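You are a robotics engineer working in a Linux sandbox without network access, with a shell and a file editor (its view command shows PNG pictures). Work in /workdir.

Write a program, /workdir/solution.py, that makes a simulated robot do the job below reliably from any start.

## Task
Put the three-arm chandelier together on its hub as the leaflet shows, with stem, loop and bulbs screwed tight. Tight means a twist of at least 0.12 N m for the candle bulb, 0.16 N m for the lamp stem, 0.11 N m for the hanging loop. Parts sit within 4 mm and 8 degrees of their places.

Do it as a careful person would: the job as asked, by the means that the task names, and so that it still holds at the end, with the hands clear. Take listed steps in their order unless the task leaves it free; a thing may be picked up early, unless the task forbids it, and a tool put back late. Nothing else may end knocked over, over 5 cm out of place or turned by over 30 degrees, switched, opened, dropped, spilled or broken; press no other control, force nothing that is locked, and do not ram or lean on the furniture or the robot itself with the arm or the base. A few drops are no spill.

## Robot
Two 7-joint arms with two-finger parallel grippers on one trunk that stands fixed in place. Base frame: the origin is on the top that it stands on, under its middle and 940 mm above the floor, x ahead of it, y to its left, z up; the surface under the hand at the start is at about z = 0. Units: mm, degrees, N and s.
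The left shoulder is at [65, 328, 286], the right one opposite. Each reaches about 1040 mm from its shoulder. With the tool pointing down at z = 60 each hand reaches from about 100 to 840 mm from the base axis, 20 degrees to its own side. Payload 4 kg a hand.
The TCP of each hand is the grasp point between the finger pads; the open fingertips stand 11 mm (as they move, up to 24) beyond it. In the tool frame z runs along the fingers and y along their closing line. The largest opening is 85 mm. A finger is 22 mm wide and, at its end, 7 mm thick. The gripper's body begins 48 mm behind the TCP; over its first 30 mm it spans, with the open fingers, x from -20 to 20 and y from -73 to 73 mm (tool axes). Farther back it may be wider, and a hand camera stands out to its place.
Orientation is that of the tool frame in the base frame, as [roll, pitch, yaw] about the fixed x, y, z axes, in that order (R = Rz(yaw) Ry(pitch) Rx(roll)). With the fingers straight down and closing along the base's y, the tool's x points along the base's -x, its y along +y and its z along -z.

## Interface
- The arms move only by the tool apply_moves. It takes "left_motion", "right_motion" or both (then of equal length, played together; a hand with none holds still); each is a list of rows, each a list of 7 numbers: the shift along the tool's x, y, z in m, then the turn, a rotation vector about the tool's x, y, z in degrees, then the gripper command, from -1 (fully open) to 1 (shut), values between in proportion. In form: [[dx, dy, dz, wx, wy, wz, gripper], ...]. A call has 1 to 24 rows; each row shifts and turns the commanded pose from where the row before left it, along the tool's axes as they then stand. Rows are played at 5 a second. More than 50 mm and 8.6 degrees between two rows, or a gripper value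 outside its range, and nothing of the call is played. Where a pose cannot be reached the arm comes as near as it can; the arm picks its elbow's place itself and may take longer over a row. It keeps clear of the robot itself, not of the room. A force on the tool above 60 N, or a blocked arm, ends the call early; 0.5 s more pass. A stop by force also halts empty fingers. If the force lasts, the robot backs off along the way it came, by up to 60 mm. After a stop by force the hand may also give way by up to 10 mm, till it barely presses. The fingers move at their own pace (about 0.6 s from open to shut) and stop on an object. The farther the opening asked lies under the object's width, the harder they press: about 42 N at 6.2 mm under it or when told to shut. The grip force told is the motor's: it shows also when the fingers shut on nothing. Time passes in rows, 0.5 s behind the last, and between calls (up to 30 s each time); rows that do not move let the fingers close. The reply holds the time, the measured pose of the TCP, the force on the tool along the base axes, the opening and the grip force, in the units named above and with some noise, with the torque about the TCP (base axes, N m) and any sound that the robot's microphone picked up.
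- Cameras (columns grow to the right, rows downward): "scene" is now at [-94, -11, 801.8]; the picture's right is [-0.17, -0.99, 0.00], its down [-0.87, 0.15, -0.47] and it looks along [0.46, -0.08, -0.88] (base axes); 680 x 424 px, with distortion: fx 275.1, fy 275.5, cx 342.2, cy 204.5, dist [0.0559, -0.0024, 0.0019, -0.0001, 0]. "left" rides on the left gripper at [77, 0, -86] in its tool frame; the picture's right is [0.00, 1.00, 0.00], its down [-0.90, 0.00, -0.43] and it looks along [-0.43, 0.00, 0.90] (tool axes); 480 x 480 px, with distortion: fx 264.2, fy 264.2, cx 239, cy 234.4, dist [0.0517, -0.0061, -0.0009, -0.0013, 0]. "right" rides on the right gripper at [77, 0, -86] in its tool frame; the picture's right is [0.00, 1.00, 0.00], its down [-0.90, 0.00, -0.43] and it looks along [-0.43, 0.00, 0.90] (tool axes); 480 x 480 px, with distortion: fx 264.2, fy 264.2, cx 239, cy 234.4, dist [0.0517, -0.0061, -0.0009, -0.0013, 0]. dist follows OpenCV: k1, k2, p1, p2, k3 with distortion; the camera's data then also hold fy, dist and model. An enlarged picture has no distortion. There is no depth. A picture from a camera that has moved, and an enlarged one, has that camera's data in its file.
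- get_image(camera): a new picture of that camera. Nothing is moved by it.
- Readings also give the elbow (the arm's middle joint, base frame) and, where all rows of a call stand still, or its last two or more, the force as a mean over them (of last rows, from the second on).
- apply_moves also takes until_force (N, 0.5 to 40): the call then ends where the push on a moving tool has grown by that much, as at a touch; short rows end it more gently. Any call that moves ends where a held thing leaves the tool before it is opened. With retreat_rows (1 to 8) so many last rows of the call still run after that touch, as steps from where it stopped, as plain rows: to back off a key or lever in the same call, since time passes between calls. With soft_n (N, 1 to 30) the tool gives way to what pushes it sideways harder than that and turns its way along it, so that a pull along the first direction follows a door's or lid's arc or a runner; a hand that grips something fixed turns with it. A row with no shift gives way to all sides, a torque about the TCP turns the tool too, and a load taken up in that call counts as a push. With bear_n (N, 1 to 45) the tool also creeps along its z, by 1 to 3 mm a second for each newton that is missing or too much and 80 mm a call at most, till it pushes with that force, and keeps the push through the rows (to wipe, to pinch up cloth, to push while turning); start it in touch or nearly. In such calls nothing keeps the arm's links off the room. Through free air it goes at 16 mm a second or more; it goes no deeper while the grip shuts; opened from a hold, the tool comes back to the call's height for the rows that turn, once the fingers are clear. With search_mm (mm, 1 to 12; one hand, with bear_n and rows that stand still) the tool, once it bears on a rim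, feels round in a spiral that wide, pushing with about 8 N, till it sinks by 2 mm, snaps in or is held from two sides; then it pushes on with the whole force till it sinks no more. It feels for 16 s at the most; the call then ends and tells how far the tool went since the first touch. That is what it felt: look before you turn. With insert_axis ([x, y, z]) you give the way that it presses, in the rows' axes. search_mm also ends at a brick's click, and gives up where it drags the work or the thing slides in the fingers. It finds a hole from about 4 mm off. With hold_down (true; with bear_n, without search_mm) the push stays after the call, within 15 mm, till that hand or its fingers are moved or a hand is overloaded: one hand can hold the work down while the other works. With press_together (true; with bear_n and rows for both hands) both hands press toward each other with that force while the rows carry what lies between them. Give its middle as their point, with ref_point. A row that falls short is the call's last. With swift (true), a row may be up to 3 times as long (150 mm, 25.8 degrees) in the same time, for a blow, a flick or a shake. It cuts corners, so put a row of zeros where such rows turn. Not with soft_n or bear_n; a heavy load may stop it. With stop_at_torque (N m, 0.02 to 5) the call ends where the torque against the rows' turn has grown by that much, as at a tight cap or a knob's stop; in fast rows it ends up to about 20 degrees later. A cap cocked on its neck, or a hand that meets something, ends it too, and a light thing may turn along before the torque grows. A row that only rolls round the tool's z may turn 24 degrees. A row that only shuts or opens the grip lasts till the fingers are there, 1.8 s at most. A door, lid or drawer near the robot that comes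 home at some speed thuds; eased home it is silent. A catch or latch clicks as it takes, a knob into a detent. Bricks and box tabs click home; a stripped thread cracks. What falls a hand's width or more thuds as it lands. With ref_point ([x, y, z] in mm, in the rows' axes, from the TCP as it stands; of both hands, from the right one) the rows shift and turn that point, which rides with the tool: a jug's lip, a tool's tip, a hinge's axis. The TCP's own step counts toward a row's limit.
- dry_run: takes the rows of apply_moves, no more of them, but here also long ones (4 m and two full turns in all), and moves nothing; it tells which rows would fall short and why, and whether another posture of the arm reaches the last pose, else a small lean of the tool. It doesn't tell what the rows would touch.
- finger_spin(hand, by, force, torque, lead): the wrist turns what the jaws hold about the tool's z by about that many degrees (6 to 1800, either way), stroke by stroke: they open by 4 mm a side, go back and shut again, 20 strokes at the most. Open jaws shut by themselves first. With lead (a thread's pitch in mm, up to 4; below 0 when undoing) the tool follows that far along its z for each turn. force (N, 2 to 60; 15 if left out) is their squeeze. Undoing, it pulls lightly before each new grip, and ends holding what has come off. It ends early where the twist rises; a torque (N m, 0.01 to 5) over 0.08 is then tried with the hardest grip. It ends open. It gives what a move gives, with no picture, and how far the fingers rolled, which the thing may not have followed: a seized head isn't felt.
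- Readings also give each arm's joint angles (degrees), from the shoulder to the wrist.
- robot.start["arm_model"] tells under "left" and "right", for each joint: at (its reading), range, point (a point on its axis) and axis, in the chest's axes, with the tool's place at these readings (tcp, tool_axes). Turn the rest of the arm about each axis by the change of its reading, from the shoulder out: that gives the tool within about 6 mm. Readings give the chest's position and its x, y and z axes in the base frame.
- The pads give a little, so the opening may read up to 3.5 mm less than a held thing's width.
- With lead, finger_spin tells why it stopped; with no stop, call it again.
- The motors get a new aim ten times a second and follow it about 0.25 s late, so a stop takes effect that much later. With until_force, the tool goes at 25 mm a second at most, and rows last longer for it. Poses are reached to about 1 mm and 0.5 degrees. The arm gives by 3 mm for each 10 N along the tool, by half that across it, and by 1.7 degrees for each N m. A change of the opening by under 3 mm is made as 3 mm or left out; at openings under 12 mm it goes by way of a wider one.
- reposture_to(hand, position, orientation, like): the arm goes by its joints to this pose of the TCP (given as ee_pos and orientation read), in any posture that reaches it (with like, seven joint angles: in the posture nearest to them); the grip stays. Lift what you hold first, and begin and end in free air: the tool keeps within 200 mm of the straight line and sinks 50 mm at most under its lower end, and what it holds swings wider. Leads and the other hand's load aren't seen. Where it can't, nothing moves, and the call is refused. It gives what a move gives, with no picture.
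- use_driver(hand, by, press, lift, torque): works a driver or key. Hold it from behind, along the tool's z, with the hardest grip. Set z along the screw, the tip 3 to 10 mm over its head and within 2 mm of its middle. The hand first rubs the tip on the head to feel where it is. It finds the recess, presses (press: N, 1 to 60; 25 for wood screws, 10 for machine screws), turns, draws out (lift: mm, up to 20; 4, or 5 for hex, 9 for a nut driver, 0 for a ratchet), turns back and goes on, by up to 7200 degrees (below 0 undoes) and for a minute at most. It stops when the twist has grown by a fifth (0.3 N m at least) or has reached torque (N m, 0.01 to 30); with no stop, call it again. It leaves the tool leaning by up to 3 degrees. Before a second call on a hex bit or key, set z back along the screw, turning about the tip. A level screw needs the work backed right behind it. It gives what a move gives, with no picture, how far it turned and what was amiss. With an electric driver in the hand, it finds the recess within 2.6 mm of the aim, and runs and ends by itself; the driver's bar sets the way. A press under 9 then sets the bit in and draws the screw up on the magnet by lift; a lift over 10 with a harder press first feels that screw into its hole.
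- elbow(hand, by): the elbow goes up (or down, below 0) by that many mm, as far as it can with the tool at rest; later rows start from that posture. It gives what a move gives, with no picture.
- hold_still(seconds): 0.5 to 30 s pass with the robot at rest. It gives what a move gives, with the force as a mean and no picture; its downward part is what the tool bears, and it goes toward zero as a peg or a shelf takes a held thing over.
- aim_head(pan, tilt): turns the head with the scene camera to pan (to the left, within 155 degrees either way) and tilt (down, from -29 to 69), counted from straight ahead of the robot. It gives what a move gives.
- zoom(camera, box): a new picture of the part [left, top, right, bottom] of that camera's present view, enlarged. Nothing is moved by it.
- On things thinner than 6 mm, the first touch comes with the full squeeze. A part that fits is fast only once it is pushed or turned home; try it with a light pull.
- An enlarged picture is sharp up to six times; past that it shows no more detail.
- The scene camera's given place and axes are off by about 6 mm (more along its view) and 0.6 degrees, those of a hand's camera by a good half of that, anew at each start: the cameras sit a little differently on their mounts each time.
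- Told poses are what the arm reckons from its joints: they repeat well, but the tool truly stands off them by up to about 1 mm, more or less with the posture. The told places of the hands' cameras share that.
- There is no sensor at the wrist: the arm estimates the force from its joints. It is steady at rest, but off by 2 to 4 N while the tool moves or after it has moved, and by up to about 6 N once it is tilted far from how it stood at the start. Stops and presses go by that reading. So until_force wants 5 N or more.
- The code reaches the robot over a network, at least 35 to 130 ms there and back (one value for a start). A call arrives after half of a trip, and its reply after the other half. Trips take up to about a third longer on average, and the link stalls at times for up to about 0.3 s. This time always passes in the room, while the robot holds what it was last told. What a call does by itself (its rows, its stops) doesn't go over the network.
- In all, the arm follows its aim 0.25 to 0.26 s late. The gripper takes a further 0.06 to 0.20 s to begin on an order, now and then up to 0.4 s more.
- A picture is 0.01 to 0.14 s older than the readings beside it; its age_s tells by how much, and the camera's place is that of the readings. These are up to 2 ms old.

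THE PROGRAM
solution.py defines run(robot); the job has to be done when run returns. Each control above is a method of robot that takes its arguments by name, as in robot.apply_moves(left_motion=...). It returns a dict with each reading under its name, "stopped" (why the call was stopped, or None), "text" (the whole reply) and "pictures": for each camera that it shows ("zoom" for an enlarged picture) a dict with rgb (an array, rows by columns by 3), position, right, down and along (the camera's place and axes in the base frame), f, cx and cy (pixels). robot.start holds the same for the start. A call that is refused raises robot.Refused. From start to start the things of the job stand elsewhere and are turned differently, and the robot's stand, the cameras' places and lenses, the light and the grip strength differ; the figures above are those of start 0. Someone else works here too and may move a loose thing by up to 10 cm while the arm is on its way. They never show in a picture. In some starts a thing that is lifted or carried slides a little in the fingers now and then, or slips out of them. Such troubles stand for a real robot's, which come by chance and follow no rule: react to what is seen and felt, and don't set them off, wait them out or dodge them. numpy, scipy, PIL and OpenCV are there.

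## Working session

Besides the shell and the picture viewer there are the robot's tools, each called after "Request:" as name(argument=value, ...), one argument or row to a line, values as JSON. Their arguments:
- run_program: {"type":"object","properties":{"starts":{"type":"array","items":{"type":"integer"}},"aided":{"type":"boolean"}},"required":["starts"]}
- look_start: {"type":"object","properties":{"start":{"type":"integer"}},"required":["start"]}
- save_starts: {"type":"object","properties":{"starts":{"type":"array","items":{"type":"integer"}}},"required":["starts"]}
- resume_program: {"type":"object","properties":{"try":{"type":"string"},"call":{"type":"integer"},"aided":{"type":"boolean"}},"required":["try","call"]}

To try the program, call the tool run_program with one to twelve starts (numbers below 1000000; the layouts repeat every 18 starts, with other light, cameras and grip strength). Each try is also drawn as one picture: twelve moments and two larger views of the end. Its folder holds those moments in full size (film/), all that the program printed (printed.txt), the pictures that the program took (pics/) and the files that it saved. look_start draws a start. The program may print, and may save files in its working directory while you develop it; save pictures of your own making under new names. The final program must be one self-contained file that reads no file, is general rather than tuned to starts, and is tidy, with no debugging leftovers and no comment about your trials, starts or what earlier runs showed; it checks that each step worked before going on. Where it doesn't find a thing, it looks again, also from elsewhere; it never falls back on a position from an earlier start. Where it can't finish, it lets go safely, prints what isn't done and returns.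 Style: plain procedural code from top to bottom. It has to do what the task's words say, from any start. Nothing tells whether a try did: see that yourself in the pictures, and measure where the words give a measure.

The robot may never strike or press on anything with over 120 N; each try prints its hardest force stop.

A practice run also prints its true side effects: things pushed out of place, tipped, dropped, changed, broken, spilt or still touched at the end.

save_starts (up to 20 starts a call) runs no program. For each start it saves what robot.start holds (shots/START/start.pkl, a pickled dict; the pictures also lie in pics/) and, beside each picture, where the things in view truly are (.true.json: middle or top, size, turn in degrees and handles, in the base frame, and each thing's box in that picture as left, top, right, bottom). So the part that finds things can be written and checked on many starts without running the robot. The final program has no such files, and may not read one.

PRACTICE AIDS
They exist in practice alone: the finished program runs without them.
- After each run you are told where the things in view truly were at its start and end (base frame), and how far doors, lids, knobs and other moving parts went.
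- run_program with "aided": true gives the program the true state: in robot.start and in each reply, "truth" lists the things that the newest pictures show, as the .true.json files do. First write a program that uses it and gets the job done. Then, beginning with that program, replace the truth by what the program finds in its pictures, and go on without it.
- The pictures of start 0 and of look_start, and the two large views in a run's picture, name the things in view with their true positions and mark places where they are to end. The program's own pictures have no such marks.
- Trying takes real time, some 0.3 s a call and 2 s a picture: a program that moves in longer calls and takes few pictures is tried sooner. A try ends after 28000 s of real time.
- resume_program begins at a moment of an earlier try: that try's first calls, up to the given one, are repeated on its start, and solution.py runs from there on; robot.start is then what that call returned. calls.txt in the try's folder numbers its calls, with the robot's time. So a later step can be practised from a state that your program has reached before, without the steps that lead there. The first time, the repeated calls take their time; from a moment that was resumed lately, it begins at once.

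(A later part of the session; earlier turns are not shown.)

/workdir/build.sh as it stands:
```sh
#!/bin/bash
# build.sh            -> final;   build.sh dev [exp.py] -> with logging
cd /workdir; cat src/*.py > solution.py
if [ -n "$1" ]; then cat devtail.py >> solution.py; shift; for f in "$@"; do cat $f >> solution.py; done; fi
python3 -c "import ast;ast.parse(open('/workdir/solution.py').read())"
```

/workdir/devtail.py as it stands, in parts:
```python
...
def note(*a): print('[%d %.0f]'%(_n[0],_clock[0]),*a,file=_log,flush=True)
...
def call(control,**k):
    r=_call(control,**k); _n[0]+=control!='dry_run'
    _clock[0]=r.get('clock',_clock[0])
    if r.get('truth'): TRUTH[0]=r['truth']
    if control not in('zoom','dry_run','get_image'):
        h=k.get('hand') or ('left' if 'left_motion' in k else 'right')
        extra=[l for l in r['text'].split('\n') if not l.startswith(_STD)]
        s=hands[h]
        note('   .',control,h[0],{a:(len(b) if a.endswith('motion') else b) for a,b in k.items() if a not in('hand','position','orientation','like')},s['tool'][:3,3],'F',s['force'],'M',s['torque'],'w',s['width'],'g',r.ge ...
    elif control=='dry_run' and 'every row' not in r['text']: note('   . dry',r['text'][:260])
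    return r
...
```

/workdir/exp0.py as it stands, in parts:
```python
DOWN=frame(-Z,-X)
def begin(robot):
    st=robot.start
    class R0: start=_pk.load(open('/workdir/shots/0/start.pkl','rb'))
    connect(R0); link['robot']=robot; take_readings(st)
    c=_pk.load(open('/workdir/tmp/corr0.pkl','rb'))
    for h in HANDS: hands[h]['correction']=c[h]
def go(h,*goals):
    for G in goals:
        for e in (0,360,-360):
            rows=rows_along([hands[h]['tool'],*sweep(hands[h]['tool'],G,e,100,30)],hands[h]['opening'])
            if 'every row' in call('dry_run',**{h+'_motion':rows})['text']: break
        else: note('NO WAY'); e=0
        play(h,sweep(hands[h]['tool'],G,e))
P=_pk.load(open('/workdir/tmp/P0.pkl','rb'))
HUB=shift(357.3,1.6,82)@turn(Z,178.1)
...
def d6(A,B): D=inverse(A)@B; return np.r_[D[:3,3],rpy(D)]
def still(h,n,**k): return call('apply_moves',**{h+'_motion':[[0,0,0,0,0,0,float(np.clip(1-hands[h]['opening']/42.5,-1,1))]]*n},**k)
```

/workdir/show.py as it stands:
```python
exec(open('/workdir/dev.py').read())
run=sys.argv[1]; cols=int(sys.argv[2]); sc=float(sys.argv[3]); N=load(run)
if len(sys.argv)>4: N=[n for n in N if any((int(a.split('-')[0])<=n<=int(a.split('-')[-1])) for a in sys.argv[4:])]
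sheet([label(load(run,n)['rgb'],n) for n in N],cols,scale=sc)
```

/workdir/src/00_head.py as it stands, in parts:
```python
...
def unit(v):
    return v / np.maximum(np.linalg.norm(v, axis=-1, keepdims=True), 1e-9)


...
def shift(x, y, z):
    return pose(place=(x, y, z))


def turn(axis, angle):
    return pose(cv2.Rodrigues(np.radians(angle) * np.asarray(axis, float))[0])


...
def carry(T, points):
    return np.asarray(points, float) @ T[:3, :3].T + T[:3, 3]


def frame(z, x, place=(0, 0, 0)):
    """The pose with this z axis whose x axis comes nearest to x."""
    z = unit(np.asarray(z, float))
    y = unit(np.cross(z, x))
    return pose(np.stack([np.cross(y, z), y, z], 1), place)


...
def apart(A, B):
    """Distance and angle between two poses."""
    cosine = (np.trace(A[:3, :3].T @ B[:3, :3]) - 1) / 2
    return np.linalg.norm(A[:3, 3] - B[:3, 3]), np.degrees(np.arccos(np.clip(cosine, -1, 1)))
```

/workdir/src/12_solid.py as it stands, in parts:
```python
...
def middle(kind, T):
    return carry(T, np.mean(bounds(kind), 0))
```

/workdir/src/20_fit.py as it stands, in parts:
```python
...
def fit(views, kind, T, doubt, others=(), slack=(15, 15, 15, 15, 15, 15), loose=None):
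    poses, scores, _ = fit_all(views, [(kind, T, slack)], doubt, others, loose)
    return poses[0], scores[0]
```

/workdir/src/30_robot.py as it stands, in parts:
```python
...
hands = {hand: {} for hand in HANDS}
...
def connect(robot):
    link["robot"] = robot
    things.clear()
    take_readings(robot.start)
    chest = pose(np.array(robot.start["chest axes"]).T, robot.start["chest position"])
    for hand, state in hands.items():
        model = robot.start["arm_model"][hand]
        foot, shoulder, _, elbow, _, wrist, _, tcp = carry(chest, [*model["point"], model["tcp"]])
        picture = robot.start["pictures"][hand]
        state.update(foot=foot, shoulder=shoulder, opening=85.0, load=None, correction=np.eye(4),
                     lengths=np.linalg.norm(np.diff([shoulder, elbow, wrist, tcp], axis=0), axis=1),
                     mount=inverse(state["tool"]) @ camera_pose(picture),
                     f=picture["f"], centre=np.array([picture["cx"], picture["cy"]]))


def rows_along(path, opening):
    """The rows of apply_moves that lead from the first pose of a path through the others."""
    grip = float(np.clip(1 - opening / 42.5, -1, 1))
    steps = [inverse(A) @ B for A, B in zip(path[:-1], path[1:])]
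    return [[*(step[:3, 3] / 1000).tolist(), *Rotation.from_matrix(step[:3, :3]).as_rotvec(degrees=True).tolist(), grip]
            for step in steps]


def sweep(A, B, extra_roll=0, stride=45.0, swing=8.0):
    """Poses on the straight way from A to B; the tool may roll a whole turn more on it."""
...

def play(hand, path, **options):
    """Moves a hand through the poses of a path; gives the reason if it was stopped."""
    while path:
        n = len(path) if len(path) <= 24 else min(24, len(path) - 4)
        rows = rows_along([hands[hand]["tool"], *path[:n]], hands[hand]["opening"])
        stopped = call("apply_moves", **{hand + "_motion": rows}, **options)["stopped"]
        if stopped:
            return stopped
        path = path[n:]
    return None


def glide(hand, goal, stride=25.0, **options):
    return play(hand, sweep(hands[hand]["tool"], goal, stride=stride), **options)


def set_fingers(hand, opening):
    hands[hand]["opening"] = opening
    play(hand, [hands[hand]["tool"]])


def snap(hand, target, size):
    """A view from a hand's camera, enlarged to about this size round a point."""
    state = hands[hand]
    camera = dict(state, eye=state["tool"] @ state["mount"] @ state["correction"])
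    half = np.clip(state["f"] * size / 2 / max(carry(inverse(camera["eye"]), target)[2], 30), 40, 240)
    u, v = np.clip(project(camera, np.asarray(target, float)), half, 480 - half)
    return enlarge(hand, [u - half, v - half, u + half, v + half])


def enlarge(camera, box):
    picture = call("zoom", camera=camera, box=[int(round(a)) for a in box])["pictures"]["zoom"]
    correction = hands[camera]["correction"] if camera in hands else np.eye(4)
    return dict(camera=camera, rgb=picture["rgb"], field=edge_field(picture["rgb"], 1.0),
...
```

```bash
cd /workdir; R=$(ls runs | tail -1); cat runs/$R/log.txt; python3 show.py $R 5 0.6; tail -3 runs/$R/calls.txt; head -3 runs/$R/calls.txt
```

```text
[1 42]    . apply_moves l {'left_motion': 3} [398.1 350.4 330.9] F [-0.5 -1.3  0. ] M [ 0.26 -0.17  0.19] w 84.8 g 0.0 j7 146.5  
[2 43]    . apply_moves r {'right_motion': 3} [489.6 212.3 293.7] F [ 3.3  2.  -2.2] M [-0.38  0.13  0.3 ] w 14.0 g 41.4 j7 90.4  
[3 46]    . apply_moves r {'right_motion': 14} [335.1   2.7 226.5] F [-0.4  0.9  0.6] M [-0.18  0.02  0.08] w 14.0 g 41.9 j7 -40.2  
[3 46]    . dry left hand would fall short: row 3 (row 3: joint 4, 7 at its end (1 is at the shoulder); short by 42.0 mm and 3.0 degrees; no clear posture reaches the last pose from here; it does with the tool turned by [-15.0, -3.0, 0.0] degrees about the base axes)
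[3 46]    . dry left hand would fall short: row 7, 8, 9, 10, 11, 12 (row 7: joint 3, 7 at its end (1 is at the shoulder); short by 20.0 mm and 25.0 degrees; no clear posture reaches the last pose from here; it does with the tool turned by [-15.0, -3.0, 0.0] degrees about the 
[3 46]    . dry left hand would fall short: row 12, 13 (row 12: joint 4, 7 at its end (1 is at the shoulder); short by 16.0 mm and 18.0 degrees; no clear posture reaches the last pose from here; it does with the tool turned by [-15.0, -3.0, 0.0] degrees about the base axes)
[3 46] NO WAY
[4 49]    . apply_moves l {'left_motion': 7} [298.7 191.5 164.4] F [-0.2 -0.9  2.3] M [0.32 0.06 0.27] w 84.8 g 0.0 j7 175.5  ['left hand out of reach, approached as far as the arm can: row 7 (row 7: joint 4, 7 at its end (1 is at the shoulder); short by 43.0 mm and 3.0 degrees)']
[5 51]    . apply_moves r {'right_motion': 4} [334.9   2.4 136.4] F [1.5 0.4 0.1] M [-0.17  0.1   0.16] w 14.0 g 41.9 j7 -36.8  
[6 51]    . apply_moves r {'right_motion': 1} [334.9   2.7 137.1] F [1.3 0.6 0. ] M [-0.2   0.07  0.16] w 14.0 g 41.9 j7 -36.8  
[9 51] [0.7082739696566034, 0.8747389578878915] rel [-0.04 -0.44 11.41  0.33  0.49 -0.02] hub [-0.18  0.49 -0.43 -0.   -0.08  0.05] inh [ 3.56  0.33 24.09] [-179.57   -0.51  179.58]
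[10 54]    . apply_moves r {'right_motion': 1} [335.2   1.1 127.6] F [ 0.7 -0.1  0.1] M [-0.04  0.01  0.13] w 14.0 g 41.5 j7 -35.3  
[11 54]    . apply_moves r {'right_motion': 1} [335.1   1.4 128.1] F [0.9 0.1 0.2] M [-0.04  0.05  0.11] w 14.0 g 41.9 j7 -35.4  
[14 54] [0.7590138717595556, 0.8841394798610165] rel [0.   0.77 2.59 0.48 0.12 0.41] hub [-0.1   0.33 -0.46 -0.03 -0.07  0.04] inh [ 3.47  0.12 23.92] [-179.36   -0.55  179.65]
[15 56]    . apply_moves r {'right_motion': 1} [335.    2.4 127.7] F [0.7 0.2 0. ] M [ 0.02 -0.04  0.15] w 14.0 g 41.8 j7 -35.5  
[16 56]    . apply_moves r {'right_motion': 1} [335.2   2.4 127.8] F [0.7 0.  0.1] M [ 0.05 -0.04  0.15] w 14.0 g 41.9 j7 -35.5  
[19 56] [0.8076570372871954, 0.8906779722818071] rel [ 0.11 -1.54  1.62  0.02  0.05  0.94] hub [ 0.01  0.37 -0.53 -0.05 -0.07  0.04] inh [ 3.13 -0.8  24.68] [-179.32   -0.27  178.61]
[20 60]    . apply_moves r {'right_motion': 11, 'until_force': 6} [335.3   1.2 106.2] F [0.7 1.6 1.2] M [-0.12 -0.01  0.09] w 14.0 g 41.5 j7 -34.7 stopped in row 11 (right hand): the force on the tool changed by as much as was asked; the commanded pose now lies on the row's line, as far along as the tool got ["stopped in row 11 (right hand): the force on the tool changed by as much as was asked; the commanded pose now lies on the row's line, as far along as the tool got"]
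[20 60] rel [ 0.12 -0.34  0.   -0.09 -0.34  0.04]
[23 61]    . apply_moves r {'right_motion': 1} [335.    0.1 106.2] F [0.5 0.5 0.2] M [-0.14  0.06  0.02] w 24.0 g 0.0 j7 -34.6  
[24 62]    . apply_moves r {'right_motion': 3} [335.    0.2 167.1] F [ 0.8 -0.1 -0.8] M [-0.09  0.23  0.01] w 24.0 g 0.1 j7 -38.4  
[26 62] [0.7133810267900156, 0.8491825876264418] rel [ 0.36 -0.25  1.24 -0.28  1.47  0.45] hub [ 0.23  0.68 -1.13 -0.05 -0.11  0.17] [([286.0, 3.0, 100.0], 179.0, 2), ([343.0, 225.0, 23.0], 49.0, 80), ([601.0, 117.0, 10.0], 123.0, 96)] [([421.0, 309.0, 17.0], -9.0, 0), ([357.0, 2.0, 73.0], -91.0, 0)]
76 62.4 s apply_moves
77 62.4 s zoom
78 62.5 s zoom
1 0.1 s dry_run
2 1.6 s apply_moves
3 1.6 s dry_run
```

View /workdir/tmp/m.png

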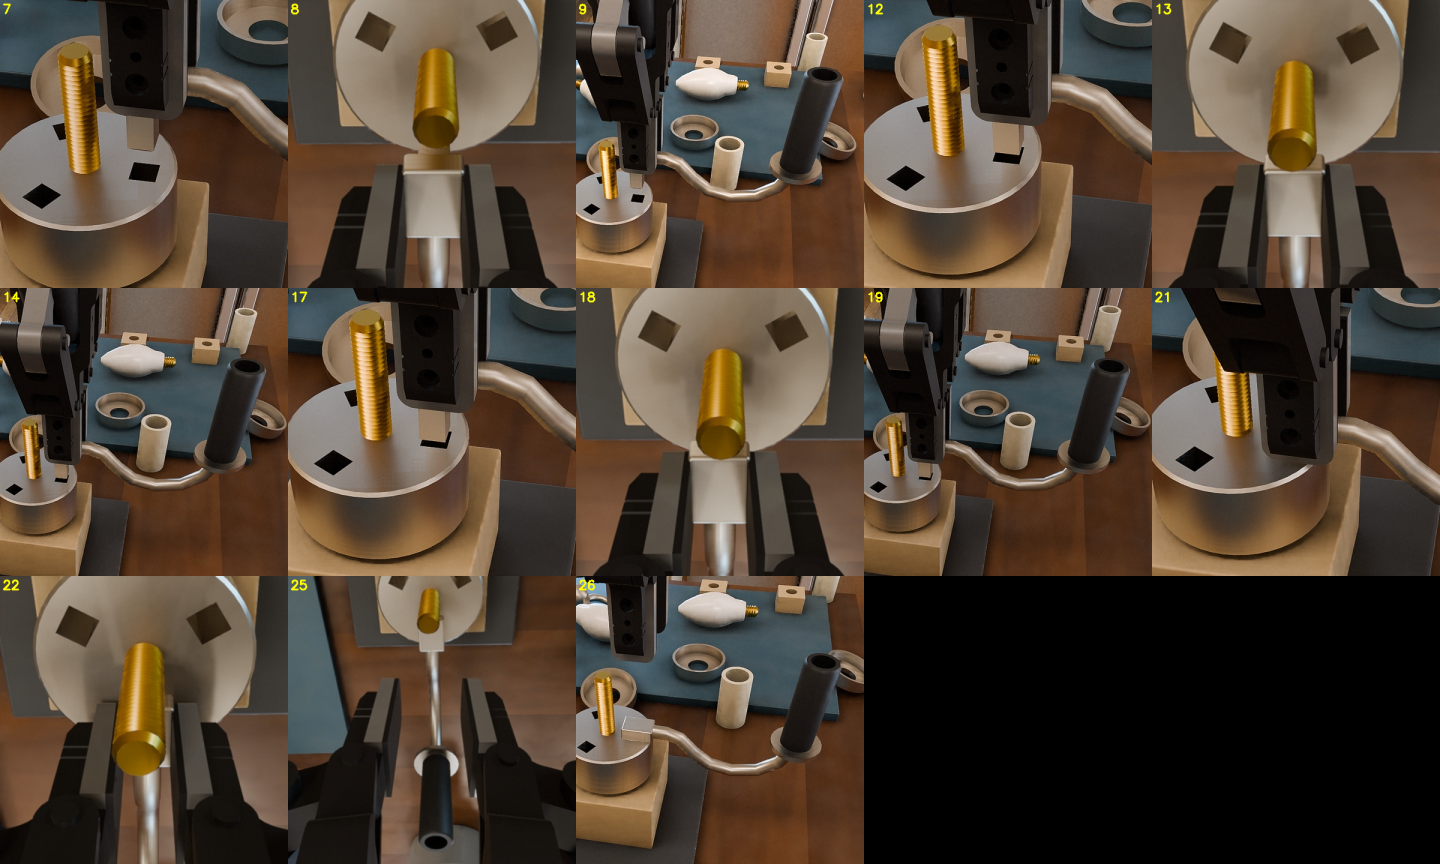

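```bash
cd /workdir; sed -i "s/_n\[0\]+=control!='dry_run'/_n[0]+=1/" devtail.py; cat > exp1.py <<'E'
def run(robot):
    begin(robot); h='right'
    B=shift(357,2,190)@turn(Z,60)@DOWN
    go(h,B); still(h,1)
    rng=np.random.default_rng(0)
    cmd=B
    def mv(G,frm,stride=25,**k):
        call('apply_moves',right_motion=rows_along([frm,*sweep(frm,G,stride=stride)],85),**k)
        e1=d6(G,hands[h]['tool']); still(h,1); e2=d6(G,hands[h]['tool'])
        T,s=fit([snap(h,carry(HUB,(0,0,5)),80)],'hub',HUB,1.5,slack=(2,2,2,.05,.05,.05))
        note('E',e1[:3],e2,'hub',d6(HUB,T)[:3])
    for mode in ('cmd','cmd slow','meas'):
        note('E',mode)
        for i,size in enumerate((20,20,5,5,5,1,1,1,1,.3,.3)):
            G=shift(*unit(rng.normal(size=3))*size)@cmd
            mv(G,hands[h]['tool'] if mode=='meas' else cmd,size/3.5 if 'slow' in mode else 25); cmd=G
E
./build.sh dev exp0.py exp1.py
```

```text
(no output)
```

Request:
run_program(
  starts=[0],
  aided=true,
)

```text
start 0: the program ran to its end; ended at 65 s after 102 calls; force stops 0; side effects: none; picture: runs/010_start0/film.png
truly, at the start (base frame, mm): lamp arm middle [188.0, 143.0, 14.0], turned 137.0 degrees; drip cup middle [163.0, -206.0, 12.0], turned 111.0 degrees; candle sleeve middle [171.0, -390.0, 23.0], turned -168.0 degrees; lamp arm middle [343.0, 225.0, 23.0], turned 49.0 degrees; drip cup middle [310.0, -196.0, 15.0], turned -92.0 degrees; candle sleeve middle [274.0, -131.0, 23.0], turned 148.0 degrees; lamp arm middle [601.0, 117.0, 10.0], turned 123.0 degrees; drip cup middle [389.0, -137.0, 12.0], turned 137.0 degrees; candle sleeve middle [557.0, -233.0, 13.0], turned -92.0 degrees; hub cover middle [421.0, 309.0, 17.0], turned -9.0 degrees; candle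 bulb middle [420.0, -244.0, 26.0], turned -120.0 degrees; candle bulb middle [297.0, -286.0, 26.0], turned 93.0 degrees; candle bulb middle [504.0, -347.0, 26.0], turned -72.0 degrees; lamp stem middle [497.0, -161.0, 25.0], turned 115.0 degrees; hanging loop middle [441.0, -306.0, 17.0], turned -101.0 degrees; lamp hub middle [357.0, 2.0, 73.0], turned -92.0 degrees
truly, at the end (base frame, mm): lamp arm middle [188.0, 143.0, 14.0], turned 137.0 degrees; drip cup middle [163.0, -206.0, 12.0], turned 111.0 degrees; candle sleeve middle [171.0, -390.0, 23.0], turned -168.0 degrees; lamp arm middle [343.0, 225.0, 23.0], turned 49.0 degrees; drip cup middle [310.0, -196.0, 15.0], turned -92.0 degrees; candle sleeve middle [274.0, -131.0, 23.0], turned 148.0 degrees; lamp arm middle [601.0, 117.0, 10.0], turned 123.0 degrees; drip cup middle [389.0, -137.0, 12.0], turned 137.0 degrees; candle sleeve middle [557.0, -233.0, 13.0], turned -92.0 degrees; hub cover middle [421.0, 309.0, 17.0], turned -9.0 degrees; candle bulb middle [420.0, -244.0, 26.0], turned -120.0 degrees; candle bulb middle [297.0, -286.0, 26.0], turned 93.0 degrees; candle bulb middle [504.0, -347.0, 26.0], turned -72.0 degrees; lamp stem middle [497.0, -161.0, 25.0], turned 115.0 degrees; hanging loop middle [441.0, -306.0, 17.0], turned -101.0 degrees; lamp hub middle [357.0, 2.0, 73.0], turned -92.0 degrees
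```

```bash
cd /workdir; R=$(ls runs | tail -1); grep ' E ' runs/$R/log.txt | cut -d' ' -f4- | tr -s ' '
```

```text
cmd
[-0.38 -0.73 -0.86] [-0.23 -0.47 0.04 -0.2 -0.1 -0. ] hub [-0.26 0.91 -0.69]
[0.1 0.04 0.58] [-0.35 0.06 0.68 -0.3 -0.1 -0. ] hub [-0.07 0.99 -0.53]
[-0.87 -0.43 0.18] [-0.51 -0.41 0.38 -0.3 -0.1 -0. ] hub [-0.29 0.75 -0.47]
[-0.44 -0.67 0.73] [-0.7 -0.52 0.73 -0.3 -0.1 -0. ] hub [-0.1 0.93 -0.76]
[ 0.07 -0.95 0.17] [-0.01 -0.9 0.27 -0.3 -0.1 -0. ] hub [-0.21 0.89 -0.44]
[-0.58 0.05 -0.15] [-0.54 -0.09 0.05 -0.3 -0.1 -0. ] hub [-0.43 0.88 -0.54]
[ 0.38 -0.54 0.03] [-0.25 -0.64 0.13 -0.3 -0.1 -0. ] hub [-0.27 0.93 -0.52]
[-0.39 -0.82 -0.04] [-0.34 -0.73 0.06 -0.3 -0.1 -0. ] hub [-0.22 0.84 -0.48]
[ 0.03 -0.06 -0.68] [ 0.03 -0.06 -0.58 -0.3 -0.1 -0. ] hub [-0.22 0.84 -0.44]
[-0.21 -0.22 -0.61] [-0.13 -0.27 -0.51 -0.3 -0.1 -0. ] hub [-0.23 0.82 -0.44]
[-0.41 -0.44 -0.56] [-0.41 -0.44 -0.66 -0.3 -0.1 -0. ] hub [-0.23 0.83 -0.43]
cmd slow
[-0.68 -0.1 -0.04] [-0.51 -0.2 -0.04 -0.3 -0.1 -0. ] hub [-0.33 0.95 -0.48]
[ 0.28 -0.2 0. ] [ 0.06 -0.18 0.1 -0.3 -0.1 -0. ] hub [-0.39 0.68 -0.76]
[ 0.17 -0.69 0.26] [ 0.17 -0.69 0.36 -0.3 -0.1 -0. ] hub [-0.31 0.81 -0.64]
[-0.03 -0.38 0.1 ] [-0.08 -0.47 0.1 -0.3 -0.1 -0. ] hub [-0.28 0.77 -0.82]
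[-0.43 -0.2 -0.32] [-0.44 -0.42 -0.32 -0.3 -0.1 -0. ] hub [-0.29 0.73 -0.54]
[-0.78 -0.57 -0.06] [-0.69 -0.62 -0.06 -0.2 -0.1 -0. ] hub [-0.44 0.9 -0.56]
[-0.86 -0.5 0.52] [-0.86 -0.5 0.62 -0.3 -0.1 -0. ] hub [-0.31 0.98 -0.57]
[-0.62 -0.65 -0.28] [-0.62 -0.65 -0.18 -0.3 -0.1 -0. ] hub [-0.44 0.66 -0.63]
[-0.27 -0.1 0.19] [-0.14 -0.06 0.29 -0.3 -0.1 -0. ] hub [-0.23 0.75 -0.64]
[-0.36 -0.12 -0.37] [-0.36 -0.12 -0.37 -0.3 -0.1 -0. ] hub [-0.32 0.81 -0.42]
[-0.34 -0.39 -0.49] [-0.34 -0.39 -0.49 -0.3 -0.1 -0. ] hub [-0.33 0.81 -0.41]
meas
[-0.25 0.69 0.18] [ 0.2 0.66 0.38 0.4 0.2 -0. ] hub [-0.35 0.9 -0.56]
[-0.01 -0.6 -0.39] [-0.14 -0.64 -0.19 -0.1 -0.2 -0. ] hub [-0.4 0.73 -0.63]
[-0.09 -0.3 -0.49] [-0.08 -0.08 0.01 0.1 0.2 -0. ] hub [-0.39 0.75 -0.51]
[0.27 0.32 0.08] [-0.07 0.52 -0.12 -0.1 -0.3 -0. ] hub [-0.27 0.89 -0.77]
[ 0.16 -0.63 0.65] [ 0.07 -0.58 0.65 -0. 0.2 -0. ] hub [-0.51 0.71 -0.65]
[ 0.29 0.36 -0.28] [ 0.32 0.22 -0.28 0.1 0.2 -0. ] hub [-0.13 0.89 -0.61]
[-0.51 0.56 -0.1 ] [-0.34 0.46 -0.1 -0.1 -0.3 -0. ] hub [-0.29 0.69 -0.71]
[ 0.47 -0.27 -0.15] [ 0.3 -0.17 -0.15 0.1 0.2 -0. ] hub [-0.34 0.71 -0.74]
[-0.45 -0.17 -0.31] [-0.37 -0.22 -0.11 -0.1 -0.3 -0. ] hub [-0.31 0.73 -0.56]
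[-0.32 -0.45 0.13] [-0.49 -0.35 0.13 -0. 0.2 -0. ] hub [-0.41 0.85 -0.81]
[ 0.77 0.46 -0.15] [ 0.82 0.55 -0.15 0.1 0.2 -0. ] hub [-0.45 0.58 -0.65]
```

```bash
cd /workdir; python3 - <<'E'
s=open('/workdir/src/30_robot.py').read()
a=s.index('def play(');b=s.index('def snap(')
s=s[:a]+'''def play(hand, path, **options):
    """Moves a hand through the poses of a path; gives the reason if it was stopped.

    Rows count from the commanded pose ("aim"), which is followed here and drawn toward the readings.
    """
    state = hands[hand]
    while path:
        n = len(path) if len(path) <= 24 else min(24, len(path) - 4)
        rows = rows_along([state["aim"], *path[:n]], state["opening"])
        stopped = call("apply_moves", **{hand + "_motion": rows}, **options)["stopped"]
        distance, angle = apart(path[n - 1], state["tool"])
        if stopped or "bear_n" in options or distance > 4 or angle > 2:
            state["aim"] = state["tool"]
        elif apart(state["aim"], state["tool"])[0] > 15:
            state["aim"] = between(path[n - 1], state["tool"], 0.4)
        else:
            state["aim"] = path[n - 1]
        if stopped:
            return stopped
        path = path[n:]
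    return None


def glide(hand, goal, stride=25.0, **options):
    return play(hand, sweep(hands[hand]["aim"], goal, stride=stride), **options)


def set_fingers(hand, opening):
    hands[hand]["opening"] = opening
    play(hand, [hands[hand]["aim"]])


'''+s[b:]
s=s.replace('state.update(foot=foot,','state.update(aim=state["tool"], foot=foot,')
open('/workdir/src/30_robot.py','w').write(s)
open('/workdir/src/00_head.py','a').write('''def between(A, B, share):
    """The pose a share of the way from A to a pose B that is near it."""
    mixed = A * (1 - share) + B * share
    return frame(mixed[:3, 2], mixed[:3, 0], mixed[:3, 3])


''')
s=open('/workdir/exp0.py').read().replace("['tool']","['aim']").replace("hands[h]['correction']=c[h]","hands[h]['correction']=c[h]; hands[h]['aim']=hands[h]['tool']; hands[h]['opening']=0 if st[h+'_grip_force']>5 else hands[h]['width']")
open('/workdir/exp0.py','w').write(s)
E
cat > exp1.py <<'E'
def run(robot):
    begin(robot); h='right'
    go('left',shift(0,100,80)@hands['left']['tool'],shift(400,330,300)@turn(Z,-60)@DOWN)
    go(h,shift(0,0,80)@hands[h]['tool'])
    for kind,zs,op in (('bulb',(60,47,36,30,24,70),50),('stem',(43,24,16,65,75,85,100),46),('loop',(6,33),52)):
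        T=P[kind]
        for z in zs:
            c=carry(T,(0,0,z)); G=frame(-Z,T[:3,2]*(1 if kind=='stem' else -1),(c[0],c[1],37 if kind!='loop' else 34))
            hands[h]['opening']=op
            go(h,shift(0,0,120)@G); still(h,1)
            v=snap(h,middle(kind,T),130)
            T2,s=fit([v],kind,T,2,slack=(.3,5,5,10,1,1) if kind!='loop' else (5,.3,5,1,10,1)); note('E moved',d6(T,T2),s); T=T2
            c=carry(T,(0,0,z)); G[:2,3]=c[:2]
            glide(h,shift(0,0,25)@G);glide(h,G,until_force=10); set_fingers(h,0)
            snap(h,middle(kind,T),130)
            note('E',kind,z,hands[h]['width'])
            set_fingers(h,op)
    glide(h,shift(0,0,100)@G)
E
./build.sh dev exp0.py exp1.py
```

```text
(no output)
```

Request:
resume_program(
  try="009_start0",
  call=76,
  aided=true,
)

```text
start 0: the program ran to its end; ended at 188 s after 142 calls; force stops 0; side effects: none; picture: runs/011_start0/film.png
truly, at the start (base frame, mm): lamp arm middle [188.0, 143.0, 14.0], turned 137.0 degrees; drip cup middle [163.0, -206.0, 12.0], turned 111.0 degrees; candle sleeve middle [171.0, -390.0, 23.0], turned -168.0 degrees; lamp arm middle [343.0, 225.0, 23.0], turned 49.0 degrees; drip cup middle [310.0, -196.0, 15.0], turned -92.0 degrees; candle sleeve middle [274.0, -131.0, 23.0], turned 148.0 degrees; lamp arm middle [601.0, 117.0, 10.0], turned 123.0 degrees; drip cup middle [389.0, -137.0, 12.0], turned 137.0 degrees; candle sleeve middle [557.0, -233.0, 13.0], turned -92.0 degrees; hub cover middle [421.0, 309.0, 17.0], turned -9.0 degrees; candle bulb middle [420.0, -244.0, 26.0], turned -120.0 degrees; candle bulb middle [297.0, -286.0, 26.0], turned 93.0 degrees; candle bulb middle [504.0, -347.0, 26.0], turned -72.0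 degrees; lamp stem middle [497.0, -161.0, 25.0], turned 115.0 degrees; hanging loop middle [441.0, -306.0, 17.0], turned -101.0 degrees; lamp hub middle [357.0, 2.0, 73.0], turned -92.0 degrees
truly, at the end (base frame, mm): lamp arm middle [286.0, 3.0, 100.0], turned 179.0 degrees; drip cup middle [163.0, -206.0, 12.0], turned 111.0 degrees; candle sleeve middle [171.0, -390.0, 23.0], turned -168.0 degrees; lamp arm middle [343.0, 225.0, 23.0], turned 49.0 degrees; drip cup middle [310.0, -197.0, 15.0], turned -92.0 degrees; candle sleeve middle [274.0, -131.0, 23.0], turned 148.0 degrees; lamp arm middle [601.0, 117.0, 10.0], turned 123.0 degrees; drip cup middle [389.0, -137.0, 12.0], turned 137.0 degrees; candle sleeve middle [557.0, -233.0, 13.0], turned -92.0 degrees; hub cover middle [421.0, 309.0, 17.0], turned -9.0 degrees; candle bulb middle [386.0, -297.0, 26.0], turned -119.0 degrees; candle bulb middle [297.0, -286.0, 26.0], turned 93.0 degrees; candle bulb middle [504.0, -348.0, 26.0], turned -72.0 degrees; lamp stem middle [497.0, -160.0, 24.0], turned -66.0 degrees; hanging loop middle [440.0, -308.0, 17.0], turned -101.0 degrees; lamp trim board middle [353.0, -266.0, 13.0], turned -92.0 degrees
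```

```bash
cd /workdir; R=$(ls runs | tail -1); grep -E ' E |stopped|dry|sound' runs/$R/log.txt | tr -s ' ' | cut -c1-250; python3 show.py $R 10 0.36
```

```text
[10 74] E moved [-0.01 -0.14 -0.4 0.02 0.08 0. ] 0.7718435303419124
[14 78] E bulb 60 34.8
[19 81] E moved [-0. 6.54 0.91 4.69 0. 0. ] 0.0388921085860857
[21 83] . apply_moves r {'right_motion': 2, 'until_force': 10} [ 416.9 -240.7 62.5] F [1.6 0.4 1.8] M [-0.24 0.25 -0.08] w 50.8 g 0.1 j7 -14.9 stopped in row 1 (right hand): the force on the tool changed by as much as was asked; the commanded pose no
[23 85] E bulb 47 0.0
[28 88] E moved [ 0. -1.69 0.08 -0.1 -0. 0. ] 0.04405128584332902
[30 90] . apply_moves r {'right_motion': 2, 'until_force': 10} [ 428.1 -245.8 63.4] F [ 1.1 -0.6 0.3] M [-0.18 0.24 -0.03] w 49.6 g 0.1 j7 -11.0 stopped in row 1 (right hand): the force on the tool changed by as much as was asked; the commanded pose 
[32 92] E bulb 36 0.0
[37 95] E moved [-0. -0.05 0.02 -0.01 0. 0. ] 1.0442007240530615e-06
[41 99] E bulb 30 0.0
[46 102] E moved [ 0. -0.05 -0.01 -0.01 -0. -0. ] 2.869815807055971e-05
[50 107] E bulb 24 0.0
[55 110] E moved [-0. -0. -0. -0. 0. 0.] 2.597453574166025e-07
[59 114] E bulb 70 0.0
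[64 118] E moved [-1.14 0.79 0.33 0.27 1.04 0. ] 0.575393127311309
[68 123] E stem 43 31.6
[73 126] E moved [-0.43 -4.5 -0.88 -0.22 0.43 -0. ] 0.5700224943417199
[77 130] E stem 24 31.2
[82 134] E moved [-0.31 2.11 0.58 0.8 0.32 0. ] 0.21947892584099665
[86 138] E stem 16 25.2
[91 142] E moved [ 0.22 -0.27 1.71 -1.19 -0.28 0.01] 0.581439355517896
[95 146] E stem 65 30.8
[100 149] E moved [-0. 0.36 0.03 -0.11 -0.07 0. ] 0.5213469340299143
[104 154] E stem 75 22.0
[109 157] E moved [ 0.02 -0.43 0.11 -0.77 -0.07 0. ] 0.5565896519650403
[113 161] E stem 85 21.2
[118 164] E moved [ 0.07 -0.15 -0.18 -0.43 -0.13 0. ] 0.5112214622226834
[122 169] E stem 100 21.2
[127 173] E moved [-0.12 -0.19 0.76 -0.27 -0.61 -0.17] 0.5069787475756895
[131 178] E loop 6 24.0
[136 181] E moved [ 1.51 -0.58 0.5 -1.35 -1.96 -0.18] 0.5180664882386186
[140 185] E loop 33 37.6
```

View /workdir/tmp/m.png

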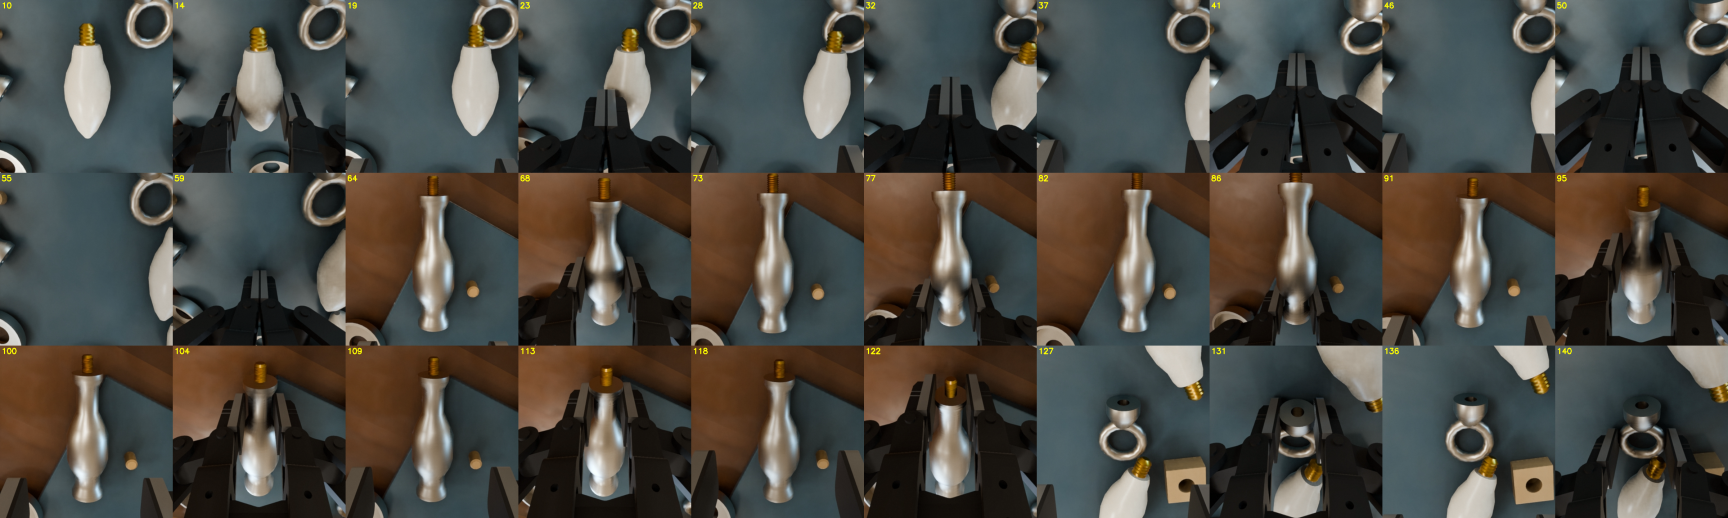

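```bash
cd /workdir && ls -la . src tmp runs | head -150; cat build.sh
```

```text
.:
total 108
drwxr-xr-x  8 agent agent  4096 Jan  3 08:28 .
drwxr-xr-x 22 root  root   4096 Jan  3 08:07 ..
-rw-r--r--  1 agent agent  1917 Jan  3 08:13 base0.py
-rwxr-xr-x  1 agent agent   304 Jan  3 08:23 build.sh
-rw-r--r--  1 agent agent  1612 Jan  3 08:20 builds.py
-rw-r--r--  1 agent agent  1729 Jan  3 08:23 dev.py
-rw-r--r--  1 agent agent  1706 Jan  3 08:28 devtail.py
-rw-r--r--  1 agent agent  1338 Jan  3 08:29 exp0.py
-rw-r--r--  1 agent agent   968 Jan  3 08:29 exp1.py
-rw-r--r--  1 agent agent   644 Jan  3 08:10 mont.py
drwxr-xr-x  2 agent agent  4096 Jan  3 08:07 pics
drwxr-xr-x 13 agent agent  4096 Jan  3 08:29 runs
-rw-r--r--  1 agent agent  3057 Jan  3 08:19 shapefit.py
drwxr-xr-x 20 agent agent  4096 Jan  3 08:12 shots
-rw-r--r--  1 agent agent   290 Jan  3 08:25 show.py
-rw-r--r--  1 agent agent 28899 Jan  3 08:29 solution.py
drwxr-xr-x  2 agent agent  4096 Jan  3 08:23 src
drwxr-xr-x  3 agent agent  4096 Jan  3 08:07 start0
drwxr-xr-x  2 agent agent  4096 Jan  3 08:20 tmp

runs:
total 52
drwxr-xr-x 13 agent agent 4096 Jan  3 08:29 .
drwxr-xr-x  8 agent agent 4096 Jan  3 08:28 ..
drwxr-xr-x  4 agent agent 4096 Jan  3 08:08 001_start0
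drwxr-xr-x  4 agent agent 4096 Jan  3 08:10 003_start0
drwxr-xr-x  4 agent agent 4096 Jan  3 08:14 005_start0
drwxr-xr-x  4 agent agent 4096 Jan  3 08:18 006_start0
drwxr-xr-x  4 agent agent 4096 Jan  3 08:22 007_start0
drwxr-xr-x  4 agent agent 4096 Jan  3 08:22 007_start18
drwxr-xr-x  4 agent agent 4096 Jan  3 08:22 007_start36
drwxr-xr-x  5 agent agent 4096 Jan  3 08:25 008_start0
drwxr-xr-x  5 agent agent 4096 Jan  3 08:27 009_start0
drwxr-xr-x  5 agent agent 4096 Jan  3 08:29 010_start0
drwxr-xr-x  5 agent agent 4096 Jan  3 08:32 011_start0

src:
total 44
drwxr-xr-x 2 agent agent 4096 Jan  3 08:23 .
drwxr-xr-x 8 agent agent 4096 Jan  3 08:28 ..
-rw-r--r-- 1 agent agent 2013 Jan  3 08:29 00_head.py
-rw-r--r-- 1 agent agent 2247 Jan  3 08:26 10_shapes.py
-rw-r--r-- 1 agent agent 6596 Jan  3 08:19 12_solid.py
-rw-r--r-- 1 agent agent 1572 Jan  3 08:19 14_hand.py
-rw-r--r-- 1 agent agent 7324 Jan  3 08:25 20_fit.py
-rw-r--r-- 1 agent agent 5135 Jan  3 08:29 30_robot.py

tmp:
total 10112
drwxr-xr-x 2 agent agent    4096 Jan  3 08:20 .
drwxr-xr-x 8 agent agent    4096 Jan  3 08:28 ..
-rw-r--r-- 1 agent agent    1459 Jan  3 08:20 P0.pkl
-rw-r--r-- 1 agent agent     457 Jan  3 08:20 corr0.pkl
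-rw-r--r-- 1 agent agent 1005249 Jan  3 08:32 m.png
-rw-r--r-- 1 agent agent 2036377 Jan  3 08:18 m2.png
-rw-r--r-- 1 agent agent  406668 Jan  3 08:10 s0.png
-rw-r--r-- 1 agent agent  364350 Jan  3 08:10 s1.png
-rw-r--r-- 1 agent agent  437472 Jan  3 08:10 s2.png
-rw-r--r-- 1 agent agent  429005 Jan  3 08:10 s3.png
-rw-r--r-- 1 agent agent  383577 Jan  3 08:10 s4.png
-rw-r--r-- 1 agent agent  440930 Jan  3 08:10 s5.png
-rw-r--r-- 1 agent agent  433621 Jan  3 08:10 s6.png
-rw-r--r-- 1 agent agent  401311 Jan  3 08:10 s7.png
-rw-r--r-- 1 agent agent  419729 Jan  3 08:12 t08.png
-rw-r--r-- 1 agent agent  394162 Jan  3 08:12 t09.png
-rw-r--r-- 1 agent agent  377049 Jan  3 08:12 t10.png
-rw-r--r-- 1 agent agent  387929 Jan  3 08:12 t11.png
-rw-r--r-- 1 agent agent  386574 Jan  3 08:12 t12.png
-rw-r--r-- 1 agent agent  404781 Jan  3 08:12 t13.png
-rw-r--r-- 1 agent agent  390690 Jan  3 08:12 t18.png
-rw-r--r-- 1 agent agent  421196 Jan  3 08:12 t19.png
-rw-r--r-- 1 agent agent  392227 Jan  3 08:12 t36.png
-rw-r--r-- 1 agent agent  390219 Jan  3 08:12 t37.png
#!/bin/bash
# build.sh            -> final;   build.sh dev [exp.py] -> with logging
cd /workdir; cat src/*.py > solution.py
if [ -n "$1" ]; then cat devtail.py >> solution.py; shift; for f in "$@"; do cat $f >> solution.py; done; fi
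python3 -c "import ast;ast.parse(open('/workdir/solution.py').read())"
```

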